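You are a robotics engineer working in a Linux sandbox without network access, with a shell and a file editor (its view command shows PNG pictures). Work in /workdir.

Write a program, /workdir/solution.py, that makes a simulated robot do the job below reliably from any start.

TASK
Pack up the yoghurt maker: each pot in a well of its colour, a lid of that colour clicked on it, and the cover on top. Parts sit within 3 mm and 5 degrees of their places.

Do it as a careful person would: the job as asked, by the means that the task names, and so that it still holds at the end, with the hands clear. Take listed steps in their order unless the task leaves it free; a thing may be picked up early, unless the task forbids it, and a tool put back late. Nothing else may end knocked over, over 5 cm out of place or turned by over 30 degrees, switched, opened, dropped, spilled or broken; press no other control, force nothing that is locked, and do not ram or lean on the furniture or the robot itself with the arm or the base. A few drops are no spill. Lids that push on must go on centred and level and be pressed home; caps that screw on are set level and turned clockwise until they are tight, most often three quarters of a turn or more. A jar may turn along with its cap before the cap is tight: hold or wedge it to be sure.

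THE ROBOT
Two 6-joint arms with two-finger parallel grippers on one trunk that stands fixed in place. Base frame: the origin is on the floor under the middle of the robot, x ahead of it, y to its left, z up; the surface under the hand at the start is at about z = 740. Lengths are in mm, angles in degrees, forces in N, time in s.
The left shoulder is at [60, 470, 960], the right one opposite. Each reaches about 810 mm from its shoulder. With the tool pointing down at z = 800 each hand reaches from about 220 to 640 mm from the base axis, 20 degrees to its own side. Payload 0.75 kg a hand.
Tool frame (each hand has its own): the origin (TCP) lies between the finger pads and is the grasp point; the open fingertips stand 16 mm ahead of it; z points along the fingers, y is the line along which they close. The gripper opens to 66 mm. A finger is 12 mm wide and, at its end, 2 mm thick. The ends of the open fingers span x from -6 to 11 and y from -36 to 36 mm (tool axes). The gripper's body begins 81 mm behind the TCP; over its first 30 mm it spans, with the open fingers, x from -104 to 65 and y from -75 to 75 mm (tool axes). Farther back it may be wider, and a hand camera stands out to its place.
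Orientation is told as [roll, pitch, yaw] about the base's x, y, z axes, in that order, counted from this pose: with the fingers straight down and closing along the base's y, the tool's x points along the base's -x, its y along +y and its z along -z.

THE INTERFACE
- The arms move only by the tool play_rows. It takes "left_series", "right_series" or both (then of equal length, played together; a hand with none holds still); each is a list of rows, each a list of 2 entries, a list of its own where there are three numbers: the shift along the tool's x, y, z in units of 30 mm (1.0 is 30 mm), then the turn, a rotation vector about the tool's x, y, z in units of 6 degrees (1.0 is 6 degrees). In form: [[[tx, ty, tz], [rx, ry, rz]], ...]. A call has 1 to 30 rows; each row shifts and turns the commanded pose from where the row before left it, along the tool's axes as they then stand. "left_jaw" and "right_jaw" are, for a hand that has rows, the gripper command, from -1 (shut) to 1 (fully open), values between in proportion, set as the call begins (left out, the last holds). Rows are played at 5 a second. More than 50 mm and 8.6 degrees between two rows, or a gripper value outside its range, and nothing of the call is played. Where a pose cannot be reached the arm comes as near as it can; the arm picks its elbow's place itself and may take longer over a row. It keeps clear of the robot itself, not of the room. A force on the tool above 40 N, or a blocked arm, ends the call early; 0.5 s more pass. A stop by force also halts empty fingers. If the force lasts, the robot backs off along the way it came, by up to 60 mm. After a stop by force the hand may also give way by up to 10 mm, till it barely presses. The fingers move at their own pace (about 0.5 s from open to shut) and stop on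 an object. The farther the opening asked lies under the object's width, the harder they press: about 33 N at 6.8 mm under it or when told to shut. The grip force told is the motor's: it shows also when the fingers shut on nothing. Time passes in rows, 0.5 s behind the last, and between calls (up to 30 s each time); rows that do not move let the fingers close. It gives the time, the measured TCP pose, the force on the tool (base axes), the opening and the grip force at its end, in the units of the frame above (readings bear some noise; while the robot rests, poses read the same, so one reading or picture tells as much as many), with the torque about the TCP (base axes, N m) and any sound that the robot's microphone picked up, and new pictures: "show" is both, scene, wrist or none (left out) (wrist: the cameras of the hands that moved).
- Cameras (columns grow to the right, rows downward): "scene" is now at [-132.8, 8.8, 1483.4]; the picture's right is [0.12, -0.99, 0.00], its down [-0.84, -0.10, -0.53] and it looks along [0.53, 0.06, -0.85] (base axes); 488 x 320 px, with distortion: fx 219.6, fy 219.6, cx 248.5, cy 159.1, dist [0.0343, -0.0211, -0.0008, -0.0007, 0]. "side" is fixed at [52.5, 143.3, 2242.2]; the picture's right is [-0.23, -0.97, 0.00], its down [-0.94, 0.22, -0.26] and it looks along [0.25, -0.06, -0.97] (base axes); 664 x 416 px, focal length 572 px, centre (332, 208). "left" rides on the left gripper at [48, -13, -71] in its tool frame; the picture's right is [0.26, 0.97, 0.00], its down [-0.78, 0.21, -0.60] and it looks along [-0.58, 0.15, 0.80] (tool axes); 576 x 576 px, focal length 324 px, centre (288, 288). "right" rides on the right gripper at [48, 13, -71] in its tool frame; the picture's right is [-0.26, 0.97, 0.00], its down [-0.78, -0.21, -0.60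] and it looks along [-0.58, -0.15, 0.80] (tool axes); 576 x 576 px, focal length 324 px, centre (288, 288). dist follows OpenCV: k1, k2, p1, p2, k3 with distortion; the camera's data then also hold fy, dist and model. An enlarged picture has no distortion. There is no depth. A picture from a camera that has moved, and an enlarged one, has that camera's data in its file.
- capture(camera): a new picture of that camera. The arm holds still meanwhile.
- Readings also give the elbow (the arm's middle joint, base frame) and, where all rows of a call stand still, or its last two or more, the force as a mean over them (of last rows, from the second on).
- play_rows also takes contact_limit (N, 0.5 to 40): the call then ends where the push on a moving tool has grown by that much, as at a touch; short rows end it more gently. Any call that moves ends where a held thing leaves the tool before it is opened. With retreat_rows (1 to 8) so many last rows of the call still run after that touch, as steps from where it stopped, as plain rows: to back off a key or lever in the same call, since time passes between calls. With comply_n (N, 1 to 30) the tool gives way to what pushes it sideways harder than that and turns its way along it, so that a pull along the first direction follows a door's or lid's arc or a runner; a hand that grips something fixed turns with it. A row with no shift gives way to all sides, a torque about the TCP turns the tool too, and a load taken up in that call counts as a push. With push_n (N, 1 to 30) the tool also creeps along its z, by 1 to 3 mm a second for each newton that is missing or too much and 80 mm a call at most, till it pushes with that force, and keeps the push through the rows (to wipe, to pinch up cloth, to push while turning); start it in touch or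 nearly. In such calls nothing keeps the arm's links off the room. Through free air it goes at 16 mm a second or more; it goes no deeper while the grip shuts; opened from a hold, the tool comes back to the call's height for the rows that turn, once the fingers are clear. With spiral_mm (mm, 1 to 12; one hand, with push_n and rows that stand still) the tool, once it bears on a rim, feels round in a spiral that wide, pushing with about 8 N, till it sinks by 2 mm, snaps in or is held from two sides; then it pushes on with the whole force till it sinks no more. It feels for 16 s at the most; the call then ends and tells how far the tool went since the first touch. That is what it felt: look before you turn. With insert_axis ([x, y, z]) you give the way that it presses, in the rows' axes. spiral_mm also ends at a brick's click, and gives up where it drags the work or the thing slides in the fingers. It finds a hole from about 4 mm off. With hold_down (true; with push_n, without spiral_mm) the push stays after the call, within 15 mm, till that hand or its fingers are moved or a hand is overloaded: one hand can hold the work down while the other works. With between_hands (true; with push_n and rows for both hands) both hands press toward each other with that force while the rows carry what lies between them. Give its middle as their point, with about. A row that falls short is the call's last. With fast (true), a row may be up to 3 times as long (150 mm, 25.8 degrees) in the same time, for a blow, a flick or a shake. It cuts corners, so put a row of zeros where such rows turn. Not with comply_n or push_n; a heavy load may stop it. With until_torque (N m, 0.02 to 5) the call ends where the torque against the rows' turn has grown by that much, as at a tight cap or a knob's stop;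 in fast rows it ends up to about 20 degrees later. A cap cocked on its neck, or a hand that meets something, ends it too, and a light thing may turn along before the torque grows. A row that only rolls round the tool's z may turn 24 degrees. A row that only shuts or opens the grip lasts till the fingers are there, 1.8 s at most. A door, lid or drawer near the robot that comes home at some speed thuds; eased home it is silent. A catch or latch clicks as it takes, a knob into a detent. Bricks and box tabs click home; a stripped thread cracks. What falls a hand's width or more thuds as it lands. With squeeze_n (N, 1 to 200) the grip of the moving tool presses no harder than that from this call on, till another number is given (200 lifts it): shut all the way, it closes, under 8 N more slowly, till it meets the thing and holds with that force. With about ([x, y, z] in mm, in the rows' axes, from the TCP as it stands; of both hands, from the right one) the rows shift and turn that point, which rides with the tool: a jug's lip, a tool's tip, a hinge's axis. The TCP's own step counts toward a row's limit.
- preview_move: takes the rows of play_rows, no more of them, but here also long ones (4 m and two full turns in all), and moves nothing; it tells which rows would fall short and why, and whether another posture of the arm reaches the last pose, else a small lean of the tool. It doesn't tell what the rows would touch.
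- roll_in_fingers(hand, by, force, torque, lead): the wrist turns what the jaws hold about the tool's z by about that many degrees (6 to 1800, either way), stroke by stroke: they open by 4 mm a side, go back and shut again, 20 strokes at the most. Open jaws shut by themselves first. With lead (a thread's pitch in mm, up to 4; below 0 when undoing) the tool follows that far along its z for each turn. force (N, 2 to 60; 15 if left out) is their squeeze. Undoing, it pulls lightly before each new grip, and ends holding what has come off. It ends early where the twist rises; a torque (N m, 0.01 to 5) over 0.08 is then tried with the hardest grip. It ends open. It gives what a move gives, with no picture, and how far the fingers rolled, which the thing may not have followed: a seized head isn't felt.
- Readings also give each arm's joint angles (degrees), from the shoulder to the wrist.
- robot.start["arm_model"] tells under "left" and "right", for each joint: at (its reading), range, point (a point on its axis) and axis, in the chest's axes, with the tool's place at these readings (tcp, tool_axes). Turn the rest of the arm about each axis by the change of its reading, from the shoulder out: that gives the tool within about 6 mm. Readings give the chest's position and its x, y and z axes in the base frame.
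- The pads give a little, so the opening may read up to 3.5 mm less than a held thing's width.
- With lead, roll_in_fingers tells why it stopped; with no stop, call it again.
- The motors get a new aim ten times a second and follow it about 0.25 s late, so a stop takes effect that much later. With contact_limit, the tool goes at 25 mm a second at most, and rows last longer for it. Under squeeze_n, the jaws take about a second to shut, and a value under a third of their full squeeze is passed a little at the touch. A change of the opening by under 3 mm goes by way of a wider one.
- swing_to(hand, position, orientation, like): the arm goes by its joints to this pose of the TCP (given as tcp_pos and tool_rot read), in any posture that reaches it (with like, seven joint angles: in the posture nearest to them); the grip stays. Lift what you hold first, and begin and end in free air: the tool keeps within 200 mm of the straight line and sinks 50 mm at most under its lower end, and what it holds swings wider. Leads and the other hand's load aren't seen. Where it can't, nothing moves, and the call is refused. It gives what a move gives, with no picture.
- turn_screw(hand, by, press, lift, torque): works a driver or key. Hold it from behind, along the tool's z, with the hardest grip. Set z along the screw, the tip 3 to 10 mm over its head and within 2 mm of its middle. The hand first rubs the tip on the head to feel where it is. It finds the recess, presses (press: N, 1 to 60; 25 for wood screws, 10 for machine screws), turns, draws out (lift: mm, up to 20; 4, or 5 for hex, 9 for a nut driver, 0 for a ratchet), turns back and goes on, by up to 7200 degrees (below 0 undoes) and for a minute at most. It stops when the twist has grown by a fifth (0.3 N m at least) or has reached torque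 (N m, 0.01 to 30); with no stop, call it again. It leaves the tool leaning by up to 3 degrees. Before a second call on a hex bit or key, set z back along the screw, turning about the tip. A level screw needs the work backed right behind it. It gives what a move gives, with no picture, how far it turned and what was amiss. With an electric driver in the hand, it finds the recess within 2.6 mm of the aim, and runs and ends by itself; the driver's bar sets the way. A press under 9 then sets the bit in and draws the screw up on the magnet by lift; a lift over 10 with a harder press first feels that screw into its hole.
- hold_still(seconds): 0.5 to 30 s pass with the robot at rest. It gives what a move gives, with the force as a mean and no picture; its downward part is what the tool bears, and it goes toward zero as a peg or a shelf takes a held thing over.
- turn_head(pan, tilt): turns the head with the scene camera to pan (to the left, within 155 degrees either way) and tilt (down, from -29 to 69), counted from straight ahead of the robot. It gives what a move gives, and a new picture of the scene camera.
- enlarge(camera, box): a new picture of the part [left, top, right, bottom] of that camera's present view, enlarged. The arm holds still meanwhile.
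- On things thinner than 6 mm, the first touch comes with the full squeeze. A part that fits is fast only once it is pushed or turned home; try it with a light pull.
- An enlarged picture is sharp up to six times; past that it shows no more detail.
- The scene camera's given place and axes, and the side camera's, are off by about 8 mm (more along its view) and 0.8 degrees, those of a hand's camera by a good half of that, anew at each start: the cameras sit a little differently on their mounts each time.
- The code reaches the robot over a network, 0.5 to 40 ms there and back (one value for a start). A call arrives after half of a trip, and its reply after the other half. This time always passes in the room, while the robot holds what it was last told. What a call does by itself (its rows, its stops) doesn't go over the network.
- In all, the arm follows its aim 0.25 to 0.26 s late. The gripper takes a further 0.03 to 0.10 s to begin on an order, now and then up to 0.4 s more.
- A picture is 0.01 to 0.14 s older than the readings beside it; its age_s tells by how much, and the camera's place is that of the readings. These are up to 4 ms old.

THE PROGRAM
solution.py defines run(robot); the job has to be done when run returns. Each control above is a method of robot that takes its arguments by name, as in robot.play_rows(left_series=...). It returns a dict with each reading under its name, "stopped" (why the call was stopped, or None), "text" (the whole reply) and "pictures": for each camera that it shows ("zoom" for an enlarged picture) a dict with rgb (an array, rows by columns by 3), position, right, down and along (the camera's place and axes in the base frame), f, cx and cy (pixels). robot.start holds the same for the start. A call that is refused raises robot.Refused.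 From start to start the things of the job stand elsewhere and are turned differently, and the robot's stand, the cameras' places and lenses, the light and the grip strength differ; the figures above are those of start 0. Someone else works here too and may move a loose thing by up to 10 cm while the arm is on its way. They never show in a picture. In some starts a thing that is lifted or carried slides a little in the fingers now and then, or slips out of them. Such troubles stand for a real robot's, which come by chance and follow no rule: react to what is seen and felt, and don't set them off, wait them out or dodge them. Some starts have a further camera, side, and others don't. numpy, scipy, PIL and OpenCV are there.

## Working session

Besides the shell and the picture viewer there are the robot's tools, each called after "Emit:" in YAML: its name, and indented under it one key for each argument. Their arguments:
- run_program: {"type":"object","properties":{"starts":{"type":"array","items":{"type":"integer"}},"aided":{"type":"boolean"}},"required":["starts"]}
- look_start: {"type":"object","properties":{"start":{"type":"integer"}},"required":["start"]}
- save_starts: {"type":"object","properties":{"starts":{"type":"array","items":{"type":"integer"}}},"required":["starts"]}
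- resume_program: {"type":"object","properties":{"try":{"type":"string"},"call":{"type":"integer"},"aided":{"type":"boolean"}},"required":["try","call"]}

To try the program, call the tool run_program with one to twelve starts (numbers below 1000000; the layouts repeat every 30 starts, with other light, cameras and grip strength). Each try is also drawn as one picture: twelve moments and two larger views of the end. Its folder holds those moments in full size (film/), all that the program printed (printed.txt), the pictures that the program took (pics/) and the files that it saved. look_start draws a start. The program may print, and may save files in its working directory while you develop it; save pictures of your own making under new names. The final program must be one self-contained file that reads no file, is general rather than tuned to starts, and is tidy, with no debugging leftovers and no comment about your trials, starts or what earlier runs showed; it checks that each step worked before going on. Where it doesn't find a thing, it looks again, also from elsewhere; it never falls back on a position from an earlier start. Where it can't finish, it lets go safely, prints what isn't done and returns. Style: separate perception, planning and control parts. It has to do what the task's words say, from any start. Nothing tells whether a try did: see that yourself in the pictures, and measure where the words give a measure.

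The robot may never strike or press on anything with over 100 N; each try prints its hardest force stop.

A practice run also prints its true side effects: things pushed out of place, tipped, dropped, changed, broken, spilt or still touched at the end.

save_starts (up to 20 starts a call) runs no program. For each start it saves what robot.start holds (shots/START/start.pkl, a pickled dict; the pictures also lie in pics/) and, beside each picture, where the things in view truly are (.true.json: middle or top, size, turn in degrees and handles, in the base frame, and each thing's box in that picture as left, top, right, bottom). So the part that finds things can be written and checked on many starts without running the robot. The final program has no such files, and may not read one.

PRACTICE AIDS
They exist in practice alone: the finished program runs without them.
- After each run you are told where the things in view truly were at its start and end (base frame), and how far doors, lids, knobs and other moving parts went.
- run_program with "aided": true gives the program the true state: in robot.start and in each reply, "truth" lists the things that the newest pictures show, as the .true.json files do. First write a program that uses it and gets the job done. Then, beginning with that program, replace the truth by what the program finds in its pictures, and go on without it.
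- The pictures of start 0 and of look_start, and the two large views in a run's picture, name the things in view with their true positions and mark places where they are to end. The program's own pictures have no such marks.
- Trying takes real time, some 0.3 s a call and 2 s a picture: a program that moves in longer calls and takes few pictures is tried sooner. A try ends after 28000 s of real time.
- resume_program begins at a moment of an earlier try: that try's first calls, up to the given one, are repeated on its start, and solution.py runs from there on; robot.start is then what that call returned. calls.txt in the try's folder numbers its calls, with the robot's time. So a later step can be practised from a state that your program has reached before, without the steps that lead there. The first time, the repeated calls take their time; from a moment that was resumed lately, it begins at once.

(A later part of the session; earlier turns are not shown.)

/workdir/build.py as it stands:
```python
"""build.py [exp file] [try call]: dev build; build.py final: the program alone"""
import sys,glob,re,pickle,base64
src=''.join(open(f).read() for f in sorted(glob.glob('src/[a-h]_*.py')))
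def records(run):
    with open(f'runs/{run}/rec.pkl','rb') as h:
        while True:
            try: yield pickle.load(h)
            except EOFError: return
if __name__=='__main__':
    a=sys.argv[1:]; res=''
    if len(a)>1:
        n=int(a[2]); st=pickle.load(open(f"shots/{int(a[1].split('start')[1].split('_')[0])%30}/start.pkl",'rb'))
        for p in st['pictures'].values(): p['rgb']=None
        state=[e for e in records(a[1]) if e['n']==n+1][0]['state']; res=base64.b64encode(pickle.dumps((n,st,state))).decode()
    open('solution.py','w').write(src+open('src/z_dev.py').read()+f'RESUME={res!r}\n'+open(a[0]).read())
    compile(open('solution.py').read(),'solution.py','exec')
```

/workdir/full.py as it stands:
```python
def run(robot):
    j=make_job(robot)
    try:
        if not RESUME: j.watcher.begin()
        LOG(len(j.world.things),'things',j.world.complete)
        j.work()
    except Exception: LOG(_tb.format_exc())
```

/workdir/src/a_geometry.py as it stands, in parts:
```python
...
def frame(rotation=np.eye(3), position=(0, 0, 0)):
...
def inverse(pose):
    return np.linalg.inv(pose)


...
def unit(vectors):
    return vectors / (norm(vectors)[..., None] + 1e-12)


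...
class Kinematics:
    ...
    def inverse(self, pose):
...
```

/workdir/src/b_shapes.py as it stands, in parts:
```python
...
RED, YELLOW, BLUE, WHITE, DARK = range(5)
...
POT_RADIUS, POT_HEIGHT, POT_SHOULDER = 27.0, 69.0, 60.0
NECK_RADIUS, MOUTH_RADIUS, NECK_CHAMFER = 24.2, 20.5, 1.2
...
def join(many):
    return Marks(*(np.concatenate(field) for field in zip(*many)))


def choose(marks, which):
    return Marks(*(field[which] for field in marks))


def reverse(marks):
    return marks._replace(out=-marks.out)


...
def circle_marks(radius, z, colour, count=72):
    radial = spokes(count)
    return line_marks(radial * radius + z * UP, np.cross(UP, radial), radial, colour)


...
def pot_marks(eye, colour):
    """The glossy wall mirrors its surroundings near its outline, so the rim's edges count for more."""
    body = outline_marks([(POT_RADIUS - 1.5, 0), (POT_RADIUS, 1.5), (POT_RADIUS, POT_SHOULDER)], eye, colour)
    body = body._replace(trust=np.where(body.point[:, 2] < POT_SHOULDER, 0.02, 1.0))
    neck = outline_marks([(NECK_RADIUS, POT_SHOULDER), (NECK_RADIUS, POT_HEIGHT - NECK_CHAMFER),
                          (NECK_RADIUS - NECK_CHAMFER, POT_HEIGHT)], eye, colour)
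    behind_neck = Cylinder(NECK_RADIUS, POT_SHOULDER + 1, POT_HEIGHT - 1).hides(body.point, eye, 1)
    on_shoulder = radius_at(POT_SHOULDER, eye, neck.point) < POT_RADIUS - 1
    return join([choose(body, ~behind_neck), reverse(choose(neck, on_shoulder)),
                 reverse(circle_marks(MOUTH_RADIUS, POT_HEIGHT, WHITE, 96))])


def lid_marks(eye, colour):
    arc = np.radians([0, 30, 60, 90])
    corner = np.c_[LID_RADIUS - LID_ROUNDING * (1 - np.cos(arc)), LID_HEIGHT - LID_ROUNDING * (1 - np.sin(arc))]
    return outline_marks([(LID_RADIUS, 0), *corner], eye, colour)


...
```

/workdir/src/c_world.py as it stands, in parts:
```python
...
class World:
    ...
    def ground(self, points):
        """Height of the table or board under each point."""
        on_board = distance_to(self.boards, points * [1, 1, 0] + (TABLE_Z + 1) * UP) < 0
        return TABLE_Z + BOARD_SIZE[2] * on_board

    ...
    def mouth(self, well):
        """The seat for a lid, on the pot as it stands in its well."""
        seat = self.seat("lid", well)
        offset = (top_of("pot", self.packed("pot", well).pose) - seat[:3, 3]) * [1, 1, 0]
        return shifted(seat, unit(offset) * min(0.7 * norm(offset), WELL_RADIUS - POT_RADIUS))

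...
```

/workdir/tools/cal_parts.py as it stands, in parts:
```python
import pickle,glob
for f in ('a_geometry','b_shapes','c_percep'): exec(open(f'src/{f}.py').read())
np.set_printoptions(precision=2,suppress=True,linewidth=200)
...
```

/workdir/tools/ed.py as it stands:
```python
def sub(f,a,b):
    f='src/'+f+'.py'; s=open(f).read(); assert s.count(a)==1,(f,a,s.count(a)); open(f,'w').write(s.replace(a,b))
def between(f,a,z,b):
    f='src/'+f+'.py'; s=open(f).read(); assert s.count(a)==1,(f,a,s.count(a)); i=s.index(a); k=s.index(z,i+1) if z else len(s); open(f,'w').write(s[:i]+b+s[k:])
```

```bash
cd /workdir && cat src/g_handle.py src/h_job.py src/z_dev.py tools/v.py tools/load.py tools/ed.py env.sh; ls tools runs
```

```text
# ======================================================================================
# Control: taking parts and setting them down
# ======================================================================================

CLEAR_OF = {"pot": 40.0, "lid": 28.0, "cover": 32.0}  # the rise that takes the fingertips clear of a part
CLICK_FORCES = (14, 26)
SEATING_TRIES = 4


class Handler:
    """The skills of the hands. Each checks its outcome and raises Setback if that is wrong."""

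    def __init__(self, world, planner, watcher):
        self.world, self.planner, self.watcher = world, planner, watcher

    def take(self, arm, thing, grip):
        """Picks a thing up, unless a closer look calls for another plan; tells whether it did."""
        self.watcher.park(but=arm)
        planned, gap = thing.pose, GRASP_GAP[thing.kind]
        arm.travel(self.planner.lookout(arm, planned @ grip))
        for height in (CLEAR_OF[thing.kind], 0):
            self.watcher.look(arm, thing)
            if thing.lost:
                raise Setback(f"the {thing} is not where it was")
            grip = regripped(thing, planned, grip)
            if (norm(thing.pose[:3, 3] - planned[:3, 3]) > 20
                    or self.planner.strain(arm, thing.pose, grip[None], thing, gap)[0] >= IMPOSSIBLE):
                return False
            planned, tool = thing.pose, thing.pose @ shifted(grip, height * UP)
            if height and gap < OPEN_GAP:
                arm.set_jaw(gap)
            if not height:
                arm.settle(thing.pose @ shifted(grip, CLEAR_OF[thing.kind] * UP), 4)
            LOG("  down", arm.glide(tool, CARRYING if height else SLOW), thing.pose[:3, 3], tilt_of(thing.pose))
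        arm.settle(tool, 4)
        arm.set_jaw(0)
        LOG("  gap", arm.gap, arm.miss(tool))
        if not arm.holds(thing):
            raise Setback(f"the fingers missed the {thing}")
        arm.load, arm.grip, thing.held = thing, inverse(squared(thing.kind, inverse(arm.tool) @ thing.pose)), True
        arm.glide(shifted(arm.tool, 35 * UP))
        return True

    def hover(self, arm, goal, height):
        """Carries the load to above a goal and looks."""
        turned = self.planner.setting_down(arm, goal)
        if turned is None:
            raise Setback(f"there is no way to set the {arm.load} down there")
        arm.travel(shifted(turned @ arm.grip, height * UP))
        self.watcher.look(arm)

    def approach(self, arm, goal, heights):
        """Lowers the load by stages, looking in between; goal() tells where its foot belongs. Gives that pose."""
        self.hover(arm, goal(), heights[0])
        for height in heights[1:]:
            if self.world.base.lost:
                raise Setback("the base is not where it was")
            turned = nearest_turn(arm.load.kind, goal(), arm.tool @ inverse(arm.grip))
            tool = shifted(turned @ arm.grip, height * UP)
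            if norm(arm.miss(tool)[:2]) > 25:
                raise Setback(f"the place for the {arm.load} has moved")
            arm.glide(tool)
            if height != heights[-1]:
                self.watcher.look(arm)
        n = CALLS()
        arm.settle(tool)
        LOG("  settled", CALLS() - n, arm.miss(tool))
        return turned

    def let_go(self, arm):
        """Opens the fingers, draws back and looks at what was left."""
        thing, tool = arm.load, arm.tool
        thing.pose, thing.doubt = tool @ inverse(arm.grip), 3
        arm.set_jaw(RELEASE_GAP[thing.kind])
        arm.load, thing.held = None, False
        arm.glide(shifted(tool, CLEAR_OF[thing.kind] * UP))
        arm.set_jaw(OPEN_GAP)
        arm.glide(self.planner.lookout(arm, tool), CARRYING)
        self.watcher.look(arm, thing)

    def put_down(self, arm, spot):
        goal = self.approach(arm, lambda: spot, (45, 10))
        LOG("  touch", arm.glide(goal @ arm.grip, CREEPING, free=False))
        arm.press(4)
        self.let_go(arm)

    def pack(self, arm, well):
        """Seats the load in the base, trying again where it catches."""
        thing = arm.load
        seat = {"pot": self.seat_pot, "lid": self.seat_lid, "cover": self.seat_cover}[thing.kind]
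        if not any(seat(arm, well) for _ in range(SEATING_TRIES)):
            raise Setback(f"the {thing} does not go into its place")
        self.let_go(arm)
        thing.packed = self.world.sits(thing, well)
        LOG("  left", pose_to_twist(inverse(self.world.seat(thing.kind, well)) @ thing.pose), thing.packed)
        if not thing.packed:
            raise Setback(f"the {thing} does not sit in its place")

    def seat_pot(self, arm, well):
        depth = RING_Z - WELL_FLOOR_Z
        goal = self.approach(arm, lambda: self.world.seat("pot", well), (depth + 50, depth + 18, depth + 5))
        tool = goal @ arm.grip
        LOG("  enter", arm.glide(shifted(tool, (depth - 10) * UP), CREEPING, free=False))
        if arm.miss(tool)[2] > depth - 5:
            arm.press(4)
        if arm.miss(tool)[2] > depth - 5:
            return False
        LOG("  floor", arm.glide(shifted(tool, -UP), 6, free=False))
        if arm.miss(tool)[2] > 3:
            arm.press(6)
        return arm.miss(tool)[2] < 6

    def seat_lid(self, arm, well):
        goal = self.approach(arm, lambda: self.world.mouth(well), (60, 28, 14))
        tool, arm.heard_snap = goal @ arm.grip, False
        LOG("  enter", arm.glide(shifted(tool, 2 * UP), CREEPING, free=False))
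        for force in CLICK_FORCES:
            if arm.miss(tool)[2] > 7:
                arm.press(4)
            if arm.miss(tool)[2] > 7:
                return False
            arm.press(force)
            LOG("  pressed", force, arm.miss(tool), arm.heard_snap)
            if arm.heard_snap:
                return True
        return arm.miss(tool)[2] < 2

    def seat_cover(self, arm, _):
        """Dips one corner inside the rim, slides it into the rim's corner, and lets the cover down level."""
        goal = self.approach(arm, lambda: self.world.seat("cover"), (75, 40, 20))
        corner = COVER_SIZE * [0.5, 0.5, 0]
        inward = -np.sign(corner)
        for lean, offset, height in ((2.2, 4, 13), (2.2, 4, 3), (2.2, -4, 3), (1, -4, 3), (0, -3, 2), (0, 0, -1)):
            pose = swung(goal @ frame(position=offset * inward + height * UP), rot(0, -lean) @ rot(1, lean), corner)
            arm.glide(pose @ arm.grip, CREEPING, free=height > 10)
            if height > 10:
                arm.settle(pose @ arm.grip, 3)
            LOG("  cover", pose_to_twist(inverse(goal) @ arm.tool @ inverse(arm.grip)), pose_to_twist(inverse(goal) @ pose), arm.reply[arm.side + "_wrist_force"])
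        arm.press(6)
        LOG("  cover", pose_to_twist(inverse(goal) @ arm.tool @ inverse(arm.grip)))
        return arm.miss(goal @ arm.grip)[2] < 2.5

    def clear(self, arm):
        """After a setback: opens an empty hand, and lifts the hand clear."""
        if arm.load and not arm.holds(arm.load):
            arm.load.pose = arm.tool @ inverse(arm.grip)
            arm.load.held, arm.load.lost, arm.load = False, True, None
        if not arm.load and arm.gap < OPEN_GAP - 3:
            arm.set_jaw(OPEN_GAP)
        if arm.tool[2, 3] < SAFE_Z + 60:
            arm.travel(raised(arm.kinematics, shifted(arm.tool, 40 * UP), hand_points(arm.gap)))


# ======================================================================================
# The job
# ======================================================================================

MOST_STEPS, MOST_SETBACKS = 60, 20


class Job:
    """Pots first, then lids, then the cover; after a setback it takes stock and goes on."""

    def __init__(self, robot):
        self.arms = [Arm(robot, side) for side in ("left", "right")]
        self.world = World()
        self.planner = Planner(self.world, self.arms)
        self.watcher = Watcher(robot, self.world, self.arms)
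        self.handler = Handler(self.world, self.planner, self.watcher)

    def step(self):
        """Does the next thing; tells whether there was one."""
        for arm in self.arms:
            if arm.load:
                self.set_aside(arm)
        if not self.world.complete:
            self.watcher.search()
        if self.planner.stage() == "cover":
            self.watcher.inspect()
        if self.planner.stage() is None:
            return False
        move = self.planner.next_move()
        if move is NO_MOVE:
            return False
        LOG("MOVE", move.arm.side, str(move.thing), move.well, move.spot is not None and move.spot[:3, 3], move.cost, np.degrees(np.arcsin(-move.grip[2, 0])))
        if self.handler.take(move.arm, move.thing, move.grip):
            if move.spot is None:
                self.handler.pack(move.arm, move.well)
            else:
                self.handler.put_down(move.arm, move.spot)
        return True

    def set_aside(self, arm):
        arm.load.pose = arm.tool @ inverse(arm.grip)
        for spot in self.planner.spots(arm.load, arm.load.pose):
            if self.planner.setting_down(arm, spot) is not None:
                return self.handler.put_down(arm, spot)

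    def work(self):
        setbacks = 0
        for _ in range(MOST_STEPS):
            try:
                if setbacks > MOST_SETBACKS or not self.step():
                    break
            except Setback as setback:
                print(f"Setback: {setback}.")
                LOG("SETBACK", setback)
                setbacks += 1
                for arm in self.arms:
                    self.handler.clear(arm)
        self.watcher.park()
        LOG("END", self.planner.stage())


import pickle as _pk, time as _time, base64 as _b64, traceback as _tb
np.set_printoptions(precision=2, suppress=True, linewidth=220)
_N = [0]; _LOGF = []; _REC = []
def CALLS(): return _N[0]
def LOG(*a):
    def f(x):
        if isinstance(x, (float, np.floating)): return '%.2f' % x
        if isinstance(x, tuple): return '(' + ' '.join(f(y) for y in x) + ')'
        return str(x)
    with open('log.txt', 'a') as h: h.write('%3d ' % _N[0] + ' '.join(f(x) for x in a) + '\n')
class _Spy:
    def __init__(s, r): s._r = r; s.start = r.start; s.Refused = r.Refused
    def __getattr__(s, k):
        fn = getattr(s._r, k)
        def call(**kw):
            _N[0] += 1; r = fn(**kw)
            e = {a: b for a, b in r.items() if a != 'pictures'}; e['n'] = _N[0]; e['call'] = k; e['kw'] = kw; e['pictures'] = {}
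            for c, p in r.get('pictures', {}).items():
                e['pictures'][c] = {**p, 'rgb': cv2.imencode('.jpg', p['rgb'][..., ::-1], [cv2.IMWRITE_JPEG_QUALITY, 97, cv2.IMWRITE_JPEG_SAMPLING_FACTOR, cv2.IMWRITE_JPEG_SAMPLING_FACTOR_444])[1]}
            if _JOB: e['state'] = dump(_JOB[0])
            with open('rec.pkl', 'ab') as h: _pk.dump(e, h)
            return r
        return call
_JOB = []
def dump(j):
    w = j.world
    return _pk.dumps(dict(base=w.base and vars(w.base), things=[vars(t) for t in w.things], boards=[(p, tuple(b)) for p, b in w.boards], table=w.table, scene=j.watcher.scene_mount,
        arms=[dict(command=a.command, way=a.way, offsets=a.offsets, mount=a.mount, grip=a.grip, load=None if a.load is None else w.things.index(a.load), reading=a.reading, gap=a.gap) for a in j.arms]))
def restore(j, d):
    d = _pk.loads(d); w = j.world; T = lambda t: Thing(**{k: v for k, v in t.items() if k in Thing.__dataclass_fields__}); w.base = d['base'] and T(d['base']); w.things = [T(t) for t in d['things']]; w.boards = [(p, Box(*b)) for p, b in d['boards']]; w.table = d['table']; j.watcher.scene_mount = d['scene']
    for a, e in zip(j.arms, d['arms']):
        vars(a).update(e); a.load = None if e['load'] is None else w.things[e['load']]
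def make_job(robot):
    robot = _Spy(robot)
    if RESUME:
        n, start, state = _pk.loads(_b64.b64decode(RESUME)); _N[0] = n; robot.start = start
        start.setdefault('text', '')
        for p in start['pictures'].values(): p['rgb'] = np.zeros((2, 2, 3))
    j = Job(robot); _JOB.append(j)
    if RESUME: restore(j, state)
    return j
"""v.py glob n1 n2 ...: pictures of these calls with the map (state after) drawn in"""
exec(open('tools/load.py').read())
def restored(run,e):
    s=state(e); st=pickle.load(open(f"shots/{int(run.split('start')[1].split('_')[0])%30}/start.pkl",'rb'))
    class R: start=st
    j=Job(R); ns={}; exec(open('src/z_dev.py').read(),globals()); restore(j,e['state']); return j
def scene(run,R,n,after=1):
    j=restored(run,R[n+after] if n+after in R else R[n]); e=R[n]; c=list(e['pictures'])[0]
    arm=j.arms[(c if c!='zoom' else e['kw']['camera'])=='right']
    if e['call']=='play_rows': arm._read(e)
    return j,arm,View(pic_of(e),arm.tool@arm.mount)
if __name__=='__main__' and sys.argv[0].endswith('v.py'):
    run=last_run(sys.argv[1]); R={e['n']:e for e in records(run)}; ims=[]
    for n in map(int,sys.argv[2:]):
        j,arm,v=scene(run,R,n); im=show(v)
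        for t in [j.world.base,*j.world.things]:
            if apply(inverse(v.pose),t.pose[:3,3])[2]>30: draw(im,v,t.kind,t.colour,t.pose,(0,0,255) if t.lost else (0,255,0))
        cv2.putText(im,str(n),(5,20),0,.7,(255,255,0),2); ims.append(im)
    while len(ims)%3 and len(ims)>3: ims.append(ims[0]*0)
    cv2.imwrite('views/a.png',np.vstack([np.hstack(ims[i:i+3]) for i in range(0,len(ims),3)]))
import pickle,glob,sys,time,json
for f in sorted(glob.glob('src/[a-h]_*.py')): exec(compile(open(f).read(),f,'exec'))
np.set_printoptions(precision=2,suppress=True,linewidth=200)
sys.path[:0]=['tools','.']
from reach import things as truth
def show(view): return np.ascontiguousarray(np.clip(view.image[...,::-1]*200,0,255).astype(np.uint8))
def draw(im,view,kind,colour,pose,c=(0,255,0),k=1):
    M=inverse(view.pose)@pose; m=SHAPES[kind].marks(inverse(M)[:3,3],colour)
    for p in view.project(apply(M,m.point)): cv2.circle(im,tuple(np.clip(np.round(((p+.5)*k-.5)*8),-9e4,9e4).astype(int)),4,c,-1,cv2.LINE_AA,3)
from build import records
def pic_of(e):
    c,p=list(e['pictures'].items())[0]; return {**p,'rgb':cv2.imdecode(p['rgb'],1)[...,::-1].copy()}
def last_run(g=''): return sorted(glob.glob(f'runs/*{g}*'))[-1][5:]
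def state(e): return pickle.loads(e['state'])
def sub(f,a,b):
    f='src/'+f+'.py'; s=open(f).read(); assert s.count(a)==1,(f,a,s.count(a)); open(f,'w').write(s.replace(a,b))
def between(f,a,z,b):
    f='src/'+f+'.py'; s=open(f).read(); assert s.count(a)==1,(f,a,s.count(a)); i=s.index(a); k=s.index(z,i+1) if z else len(s); open(f,'w').write(s[:i]+b+s[k:])
export OMP_NUM_THREADS=1 OPENBLAS_NUM_THREADS=1 MALLOC_TRIM_THRESHOLD_=1000000000 MALLOC_MMAP_THRESHOLD_=1000000000
runs:
003_start0
004_start13
004_start29
005_start13
006_start29
007_start1
007_start10
008_start1
009_start1
010_start1
011_start1
011_start40
012_start1
013_start1
014_start1
015_start1
016_start1

tools:
an1.py
an2.py
an3.py
an4.py
cal_base.py
cal_fing.py
cal_parts.py
cal_pot.py
col.py
ed.py
j.py
kin.py
lead.py
load.py
m.py
mont.py
ov_pot.py
probe_survey.py
reach.py
summ.py
t1.py
t2.py
t3.py
t4.py
v.py
vis.py
```

Emit:
run_program:
  starts: [1]

```text
start 1: the program ran to its end; ended at 436 s after 230 calls; force stops 0; side effects: none; picture: runs/017_start1/film.png
truly, at the start (base frame, mm): yoghurt maker base middle [469.0, 330.0, 767.0], turned -90.0 degrees; yoghurt pot middle [538.0, -20.0, 782.0], turned 39.0 degrees; yoghurt pot middle [330.0, 280.0, 774.0], turned 82.0 degrees; yoghurt pot middle [449.0, 132.0, 782.0], turned -90.0 degrees; yoghurt pot middle [633.0, 189.0, 774.0], turned 161.0 degrees; yoghurt pot middle [606.0, 101.0, 780.0], turned 146.0 degrees; yoghurt pot middle [600.0, -122.0, 778.0], turned 40.0 degrees; clear cover middle [497.0, 620.0, 790.0], turned -90.0 degrees; pot lid middle [434.0, 881.0, 748.0], turned 114.0 degrees; pot lid middle [626.0, 322.0, 748.0], turned 14.0 degrees; pot lid middle [316.0, 619.0, 756.0], turned -63.0 degrees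; pot lid middle [415.0, 41.0, 756.0], turned 177.0 degrees; pot lid middle [348.0, -167.0, 748.0], turned 159.0 degrees; pot lid middle [323.0, 533.0, 756.0], turned -90.0 degrees; parts board middle [449.0, 40.0, 744.0], turned -90.0 degrees; yoghurt maker leaflet middle [786.0, 323.0, 873.0], turned -92.0 degrees
truly, at the end (base frame, mm): yoghurt maker base middle [469.0, 330.0, 767.0], turned -90.0 degrees; yoghurt pot middle [509.0, 330.0, 796.0], turned 58.0 degrees; yoghurt pot middle [508.0, 260.0, 796.0], turned 73.0 degrees; yoghurt pot middle [507.0, 400.0, 796.0], turned -98.0 degrees; yoghurt pot middle [430.0, 259.0, 796.0], turned 156.0 degrees; yoghurt pot middle [605.0, 217.0, 767.0], turned -55.0 degrees; yoghurt pot middle [429.0, 330.0, 796.0], turned 81.0 degrees; clear cover middle [497.0, 620.0, 790.0], turned -90.0 degrees; pot lid middle [434.0, 881.0, 748.0], turned 114.0 degrees; pot lid middle [626.0, 322.0, 748.0], turned 14.0 degrees; pot lid middle [316.0, 619.0, 756.0], turned -63.0 degrees; pot lid middle [415.0, 41.0, 756.0], turned 177.0 degrees; pot lid middle [348.0, -167.0, 748.0], turned 159.0 degrees; pot lid middle [323.0, 533.0, 756.0], turned -90.0 degrees
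Setback: the left arm was stopped: stopped in row 12 (left hand): the held thing left the tool; the commanded pose is now the measured one.
Setback: the left arm was stopped: stopped in row 8 (left hand): the held thing left the tool; the commanded pose is now the measured one.
Setback: the red pot is not where it was.
```

```bash
cd /workdir && ./L
```

```text
 20 left cal 5 5 [ 0.12 -0.32  0.55  0.23 -0.31  3.9 ] [-0.02 -0.36  0.05  2.48  4.04 -0.09] [467.52 326.78 740.21] 0.93
 39 right cal 6 5 [-0.43  0.34 -1.36  0.88  2.87  0.33] [-0.05  0.37 -0.32  0.69 -3.69  9.04] [467.45 327.37 739.74] 1.09
 39 13 things True
 39 MOVE left yellow pot 0 False 0.38 -0.00
 42   look 0.3s 4 lost [] base [-0.7  1.6 -0.2] yellow pot [-0.  -0.8 -0.5]
 43   down [-0.23  0.2   0.12] [327.86 278.7  739.16] 0.01
 44   look 0.4s 3 lost [] base [0.2 0.8 0.3] yellow pot [0.  0.9 0.5]
 45   down [ 0.48 -0.37 -0.09] [327.91 279.58 739.64] 0.03
 46   gap 53.30 [ 0.58 -0.39 -0.19]
 49   in hand [-0.03 -2.69  0.    2.52  0.17  2.23] (0.97 0.60)
 49   look 0.3s 2 lost [] base [ 0.1 -3.5  0.2]
 51   in hand [-0.04 -0.37 -0.    0.48 -0.05 -0.05] (0.97 0.54)
 51   look 0.2s 2 lost [] base [-0.2  0.6 -0.1]
 53   settled 1 [ 0.68  0.32 -0.21]
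 54   enter [ 3.12 -0.59  3.14]
 55   floor [ 2.54 -0.5   3.46]
 60   look 0.4s 4 lost [] base [-0.1 -0.8 -0.1] yellow pot [-2.3 -1.2 -3.3]
 60   left [ 0.19  0.67 64.47 -0.26 -0.41 -0.7 ] True
 60 MOVE left red pot 1 False 4.22 30.00
 62   look 0.2s 2 lost [] red pot [-3.6  0.3  0.8]
 63   down [-0.92  1.2  -0.4 ] [536.02 -22.45 748.63] 0.05
 64   look 0.1s 2 lost [] red pot [-0.1  0.5  0.1]
 65   down [ 2.49 -2.48  5.69] [535.89 -22.   748.69] 0.06
 68   gap 52.70 [-1.18  0.29 -3.37]
 70 SETBACK the left arm was stopped: stopped in row 12 (left hand): the held thing left the tool; the commanded pose is now the measured one
 73   look 0.4s 4 lost [] red pot [-16.    5.4   5.8]
 73 MOVE left red pot 1 False 5.99 40.00
 75   look 0.9s 3 lost [] red pot [  -8.7  -84.9 -136.6]
 75 MOVE left red pot 1 False 3.01 25.00
 77   look 0.3s 3 lost [] red pot [-0.6  3.7  0.3]
 78   down [-0.43 -0.7   1.72] [534.87  -1.02 748.35] 0.04
 79   look 0.2s 2 lost [] red pot [0.  0.5 0.4]
 80   down [ 0.47 -0.84  3.1 ] [534.92  -0.52 748.71] 0.05
 81   gap 53.00 [ 0.34 -0.43  1.5 ]
 84   in hand [-0.43 -0.37  0.    0.7  -0.1  -0.16] (0.93 0.87)
 84   look 0.3s 1 lost [] base [0.4 1.3 0.9]
 86   in hand [-0.18  0.    0.   -0.05 -0.21  0.03] (0.93 0.89)
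 86   look 0.4s 1 lost [] base [-0.   0.5  0.5]
 87   settled 0 [0.38 0.38 0.86]
 88   enter [0.38 0.46 0.83]
 89   floor [0.43 1.19 0.6 ]
 94   look 0.5s 4 lost [] base [ 0.1 -0.9 -0. ] red pot [ 1.1 -2.2 -0.5]
 94   left [ 0.18  0.71 51.8  -0.45  1.3  -0.87] True
 94 MOVE left blue pot 2 False 0.51 -0.00
 96   look 0.3s 3 lost [] blue pot [0.3 0.2 0.3]
 97   down [ 1.72 -1.22  0.41] [446.91 129.53 747.63] 0.01
 98   look 0.4s 3 lost [] blue pot [0.2 0.7 0.4]
100   down [-1.16  1.21  0.98] [447.12 130.21 748.08] 0.02
102   gap 52.70 [-0.36  0.73 -0.32]
105   in hand [-0.06 -0.75  0.    0.48  0.17  0.16] (0.96 0.82)
105   look 0.2s 2 lost [] base [ 0.9 -0.5  0.5]
107   in hand [-0.05  0.03  0.   -0.06 -0.05  0.04] (0.96 0.85)
107   look 0.3s 2 lost [] base [ 0.1  0.3 -0.4]
108   settled 0 [-0.1  -0.56  0.28]
109   enter [ 0.1  -0.34  0.64]
110   floor [ 0.24 -0.33  1.5 ]
115   look 0.4s 5 lost [] base [-0.  -0.5  0.3] blue pot [-0.5 -2.2 -1. ]
115   left [ 0.15  0.71 40.7  -0.15 -0.41 -0.77] True
115 MOVE left blue pot 3 False 1.73 20.00
117   look 0.2s 2 lost [] blue pot [-2.7  1.2 -0.6]
118   down [ 0.34  0.4  -0.07] [631.72 186.4  740.4 ] 0.03
119   look 0.2s 1 lost [] blue pot [0.  0.4 0.4]
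120   down [ 1.17 -1.75  3.74] [631.75 186.76 740.75] 0.04
122   gap 53.10 [ 1.45 -1.74  0.44]
125   in hand [-0.45 -0.59 -0.    2.29 -0.11  0.4 ] (0.94 0.78)
125   look 0.3s 2 lost [] base [-2.   1.1 -1.6]
127   in hand [-0.23 -0.03  0.    0.03 -0.27  0.  ] (0.94 0.76)
127   look 0.3s 2 lost [] base [0.1 1.  0. ]
129   settled 1 [-0.01  0.24  0.47]
130   enter [ 0.2  -0.32 -0.64]
131   floor [ 0.94 -0.52  0.96]
136   look 0.3s 3 lost [] base [ 0.  -0.7 -0.3] blue pot [-0.3 -1.2 -0.6]
136   left [ 0.33  0.64 59.5   0.2   0.34 -0.42] True
136 MOVE right yellow pot None [350. 130. 748.] 5.91 30.00
139   look 0.1s 1 lost [] yellow pot [0.7 1.5 0.2]
140   down [0.53 1.37 0.73] [ 595.19 -117.4   746.66] 9.73
141   look 0.1s 1 lost [] yellow pot [-0.3 -0.6  1.3]
144   down [-0.35 -0.71  0.65] [ 597.13 -117.58  747.85] 9.31
145   gap 52.90 [-0.14  0.07  0.7 ]
148   in hand [ 0.33  1.95  0.   -1.11 -0.01 -0.95] (0.94 0.77)
148   look 0.1s 1 lost [] cover [ -9.  -28.7  -0.6]
149   settled 0 [ 0.39 -0.34 -0.48]
150   touch [ 1.82 -0.45  0.2 ]
157   look 0.4s 3 lost [] base [0. 0. 0.] cover [ 6.  20.7 -0.8] yellow pot [ 0.2  0.2 -0.4]
157 MOVE left yellow pot 4 False 0.45 -0.00
160   look 0.3s 2 lost [] yellow pot [-1.3 -2.8 -0.2]
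161   down [0.42 0.46 1.15] [349.72 128.34 747.4 ] 0.01
162   look 0.2s 2 lost [] yellow pot [0.1 0.4 0.5]
163   down [ 0.97 -1.55  0.53] [349.81 128.78 747.88] 0.02
165   gap 52.40 [-0.35  0.03  0.25]
168   in hand [-0.04 -0.71  0.    0.52  0.2   0.27] (0.96 0.85)
168   look 0.2s 2 lost [] base [ 1.1 -0.3  0.7]
170   in hand [-0.05  0.02  0.   -0.05 -0.05  0.04] (0.96 0.88)
170   look 0.3s 2 lost [] base [-0.1  0.7  0.4]
171   settled 0 [ 0.3  -0.12 -0.08]
172   enter [-0.46  0.15  0.51]
173   floor [-0.21  0.55  1.08]
178   look 0.3s 3 lost [] base [-0.3 -1.1 -0.2] yellow pot [-1.  -2.1 -0.9]
178   left [ 0.25  0.65 38.43 -0.83 -0.54 -0.61] True
178 MOVE left red pot None [470. 130. 748.] 8.54 50.00
180   look 0.1s 1 lost [] red pot [ 0.1 -2.4 -3. ]
181   down [1.57 1.53 0.77] [592.63  97.95 748.4 ] 19.25
182   look 0.1s 1 lost [] red pot [-0.3  0.5  0.4]
184   down [0.11 0.28 1.11] [592.68  98.22 748.7 ] 18.98
185   gap 53.10 [0.24 0.51 0.61]
187 SETBACK the left arm was stopped: stopped in row 8 (left hand): the held thing left the tool; the commanded pose is now the measured one
190   look 0.2s 1 lost [] red pot [-32.8  12.5   4.6]
190 MOVE left red pot 5 False 6.88 40.00
192   look 0.6s 0 lost ['red pot']
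192 SETBACK the red pot is not where it was
194   look 0.4s 2 lost ['red pot']
202   survey ['red pot'] False
204   look 0.1s 0 lost ['red pot']
206   look 0.1s 0 lost ['red pot']
209   look 0.6s 1 lost ['red pot']
211   look 0.2s 0 lost ['red pot']
213   look 0.7s 1 lost ['red pot'] cover [ 8.6 11.1 -6.3]
215   look 0.2s 1 lost ['red pot'] red lid [ 6.8  8.6 -0.5]
218   look 0.1s 0 lost ['red pot']
220   look 0.3s 2 lost ['red pot']
223   look 0.2s 2 lost ['red pot'] base [0. 0. 0.]
225   look 0.4s 4 lost ['red pot'] base [0. 0. 0.]
227   look 0.2s 3 lost ['red pot']
229   look 0.1s 1 lost ['red pot']
230 END pot
```

View /workdir/runs/017_start1/film.png

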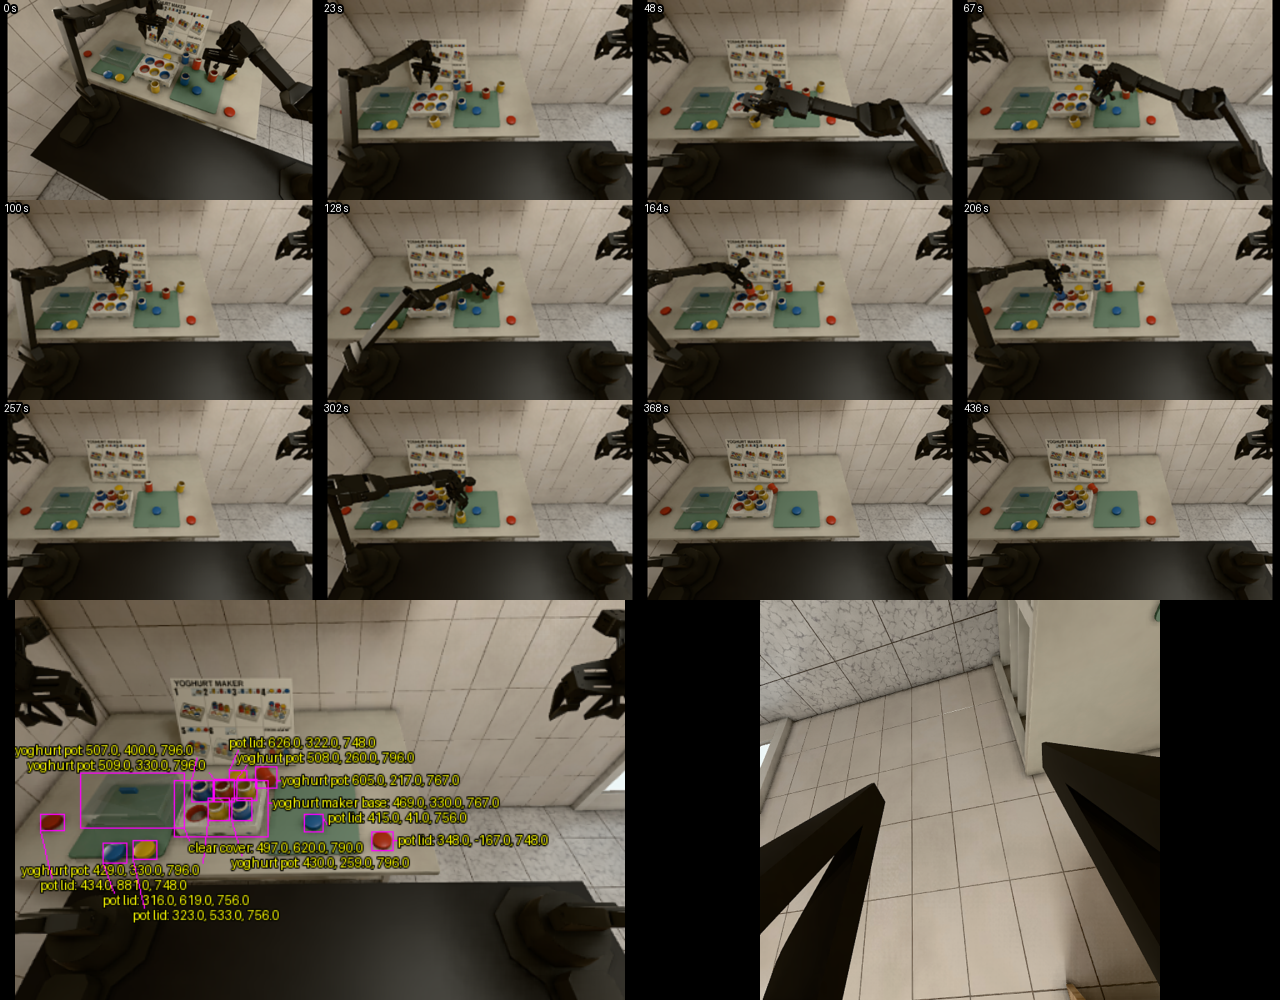

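```bash
cd /workdir && . ./env.sh && cat > tools/r.py <<'EOF'
"""r.py glob a b: readings of calls a..b"""
import sys,glob,numpy as np
sys.path[:0]=['.']
from build import records
run=sorted(glob.glob(f'runs/*{sys.argv[1]}*'))[-1][5:]
a,b=int(sys.argv[2]),int(sys.argv[3])
for e in records(run):
    if a<=e['n']<=b:
        kw=e['kw']; s='left' if 'left_series' in kw else 'right' if 'right_series' in kw else None
        if s: print(e['n'],s[0],len(kw[s+'_series']),{k:v for k,v in kw.items() if 'series' not in k},e['time_s'],e[s+'_tcp_pos'],e[s+'_tool_rot'],'F',e[s+'_wrist_force'],'gap',e[s+'_finger_gap'],e[s+'_finger_force'],e['stopped'] or '',[l for l in e['text'].split('\n') if 'heard' in l] or '')
        else: print(e['n'],e['call'],kw)
EOF
python tools/r.py 017 63 75; python tools/r.py 017 183 192; python tools/v.py 017 73 75 182 190 192 194
```

```text
63 l 5 {} 123.8 [535.7, -18.8, 847.8] [2.7, -29.9, -50.5] F [-11.0, 12.5, 0.3] gap 65.8 0.1  
64 l 1 {'show': 'wrist'} 124.5 [535.7, -18.9, 847.9] [2.7, -29.9, -50.5] F [-10.6, 12.0, 0.7] gap 65.8 0.1  
65 l 6 {} 126.5 [538.9, -22.0, 813.9] [2.7, -30.2, -50.4] F [-8.0, 8.3, 2.1] gap 65.8 0.0  
66 l 4 {} 127.8 [537.6, -21.4, 810.0] [2.5, -29.6, -50.2] F [-3.4, 2.8, 1.3] gap 65.8 0.0  
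67 l 2 {} 128.7 [535.2, -19.2, 804.7] [2.4, -28.4, -50.2] F [-11.2, 12.6, 1.2] gap 65.8 0.2  
68 l 4 {'left_jaw': -1.0} 130.2 [535.4, -19.4, 804.9] [2.6, -28.3, -50.3] F [-11.3, 11.9, 2.4] gap 52.7 33.0  
69 l 6 {} 131.9 [535.2, -19.5, 834.3] [2.4, -28.1, -50.2] F [1.4, -3.0, -4.8] gap 52.7 33.1  
70 l 25 {} 134.8 [560.1, 78.1, 935.4] [2.2, -26.9, -53.3] F [-11.1, 8.1, -1.9] gap 0.1 26.3 stopped in row 12 (left hand): the held thing left the tool; the commanded pose is now the measured one ['heard: thud']
71 l 4 {'left_jaw': 1.0} 136.5 [558.8, 74.9, 935.7] [2.2, -27.0, -53.5] F [-9.9, 7.2, -2.0] gap 66.1 0.0  
72 l 9 {} 138.8 [475.6, 114.4, 916.4] [0.7, -6.7, -41.7] F [10.3, -6.6, 0.0] gap 66.1 0.0  
73 l 1 {'show': 'wrist'} 139.5 [475.5, 114.4, 916.4] [0.7, -6.7, -41.7] F [9.9, -6.7, 0.3] gap 66.1 0.1  
74 l 9 {} 143.9 [523.3, 116.0, 1027.2] [-8.7, -20.8, -38.6] F [-0.8, -0.5, -4.1] gap 66.1 0.0  
75 l 1 {'show': 'wrist'} 144.6 [523.2, 115.6, 1027.7] [-8.9, -20.9, -38.5] F [-1.2, 0.5, -4.3] gap 66.1 0.1  
183 l 2 {} 342.2 [623.8, 101.4, 843.6] [-7.8, -33.0, -23.3] F [-0.1, 0.5, 1.0] gap 65.9 0.0  
184 l 7 {} 344.1 [609.9, 102.3, 806.3] [-7.4, -33.2, -22.7] F [2.3, -0.7, 2.6] gap 65.9 0.0  
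185 l 4 {'left_jaw': -1.0} 345.6 [610.0, 102.5, 805.8] [-7.1, -33.3, -22.5] F [1.3, -0.3, 3.3] gap 53.1 33.1  
186 l 6 {} 347.4 [608.3, 104.1, 833.7] [-7.2, -32.5, -22.0] F [-1.3, 0.8, -6.1] gap 53.1 32.4  
187 l 27 {} 349.4 [604.5, 101.9, 936.1] [-7.0, -32.7, -21.7] F [-6.0, 3.4, 1.3] gap 0.0 25.7 stopped in row 8 (left hand): the held thing left the tool; the commanded pose is now the measured one 
188 l 4 {'left_jaw': 1.0} 351.1 [606.1, 101.5, 936.7] [-7.7, -33.2, -21.5] F [-3.3, 1.3, 1.3] gap 65.7 0.1  
189 l 10 {} 353.7 [503.7, 138.2, 913.5] [0.6, -6.7, -38.9] F [10.4, -6.5, -0.2] gap 65.7 0.1  
190 l 1 {'show': 'wrist'} 354.4 [503.6, 138.2, 913.5] [0.7, -6.7, -39.0] F [10.1, -7.8, -0.5] gap 65.7 0.1  
191 l 9 {} 357.3 [544.7, 148.0, 1019.5] [-7.9, -27.3, -34.0] F [7.8, -5.5, 1.8] gap 65.7 0.2  
192 l 1 {'show': 'wrist'} 358.0 [544.8, 148.1, 1019.6] [-8.0, -27.3, -34.0] F [8.4, -4.9, 1.0] gap 65.7 0.1  
```

View /workdir/views/a.png

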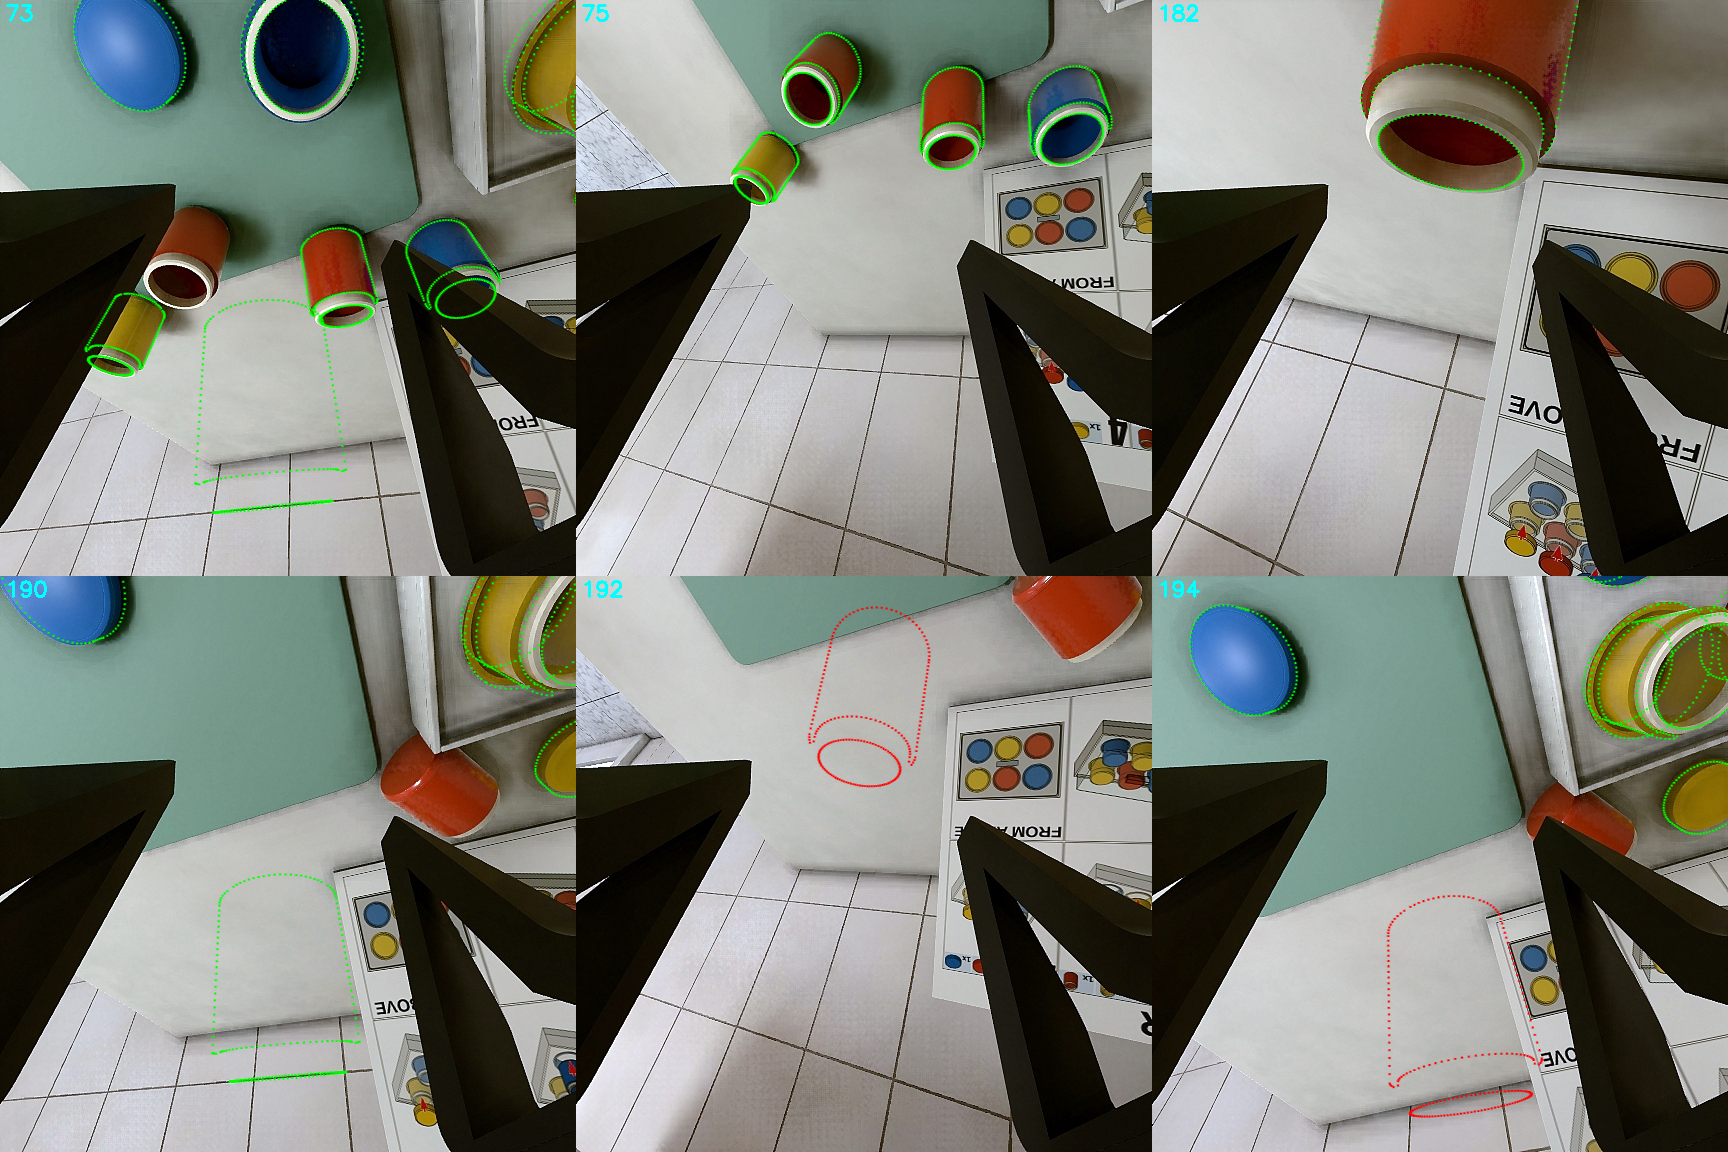

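```bash
cd /workdir && . ./env.sh && cat > /tmp/e.py <<'EOF'
exec(open('tools/ed.py').read())
between('b_shapes','    return join([choose(body, ~behind_neck)','def lid_marks','''    mouth = reverse(circle_marks(MOUTH_RADIUS, POT_HEIGHT, WHITE, 96))
    open_to_view = unit(eye - mouth.point)[:, 2] > 0.2
    if not open_to_view.any():
        body = body._replace(trust=np.full(len(body.trust), 0.3))
    return join([choose(body, ~behind_neck), reverse(choose(neck, on_shoulder)), choose(mouth, open_to_view)])


''')
sub('g_handle','''            arm.load.pose = arm.tool @ inverse(arm.grip)
            arm.load.held''','''            place = (arm.tool @ inverse(arm.grip))[:3, 3]
            arm.load.pose = frame(position=[*place[:2], self.world.ground(place)])
            arm.load.held''')
EOF
python /tmp/e.py && python build.py full.py
```

```text
(no output)
```

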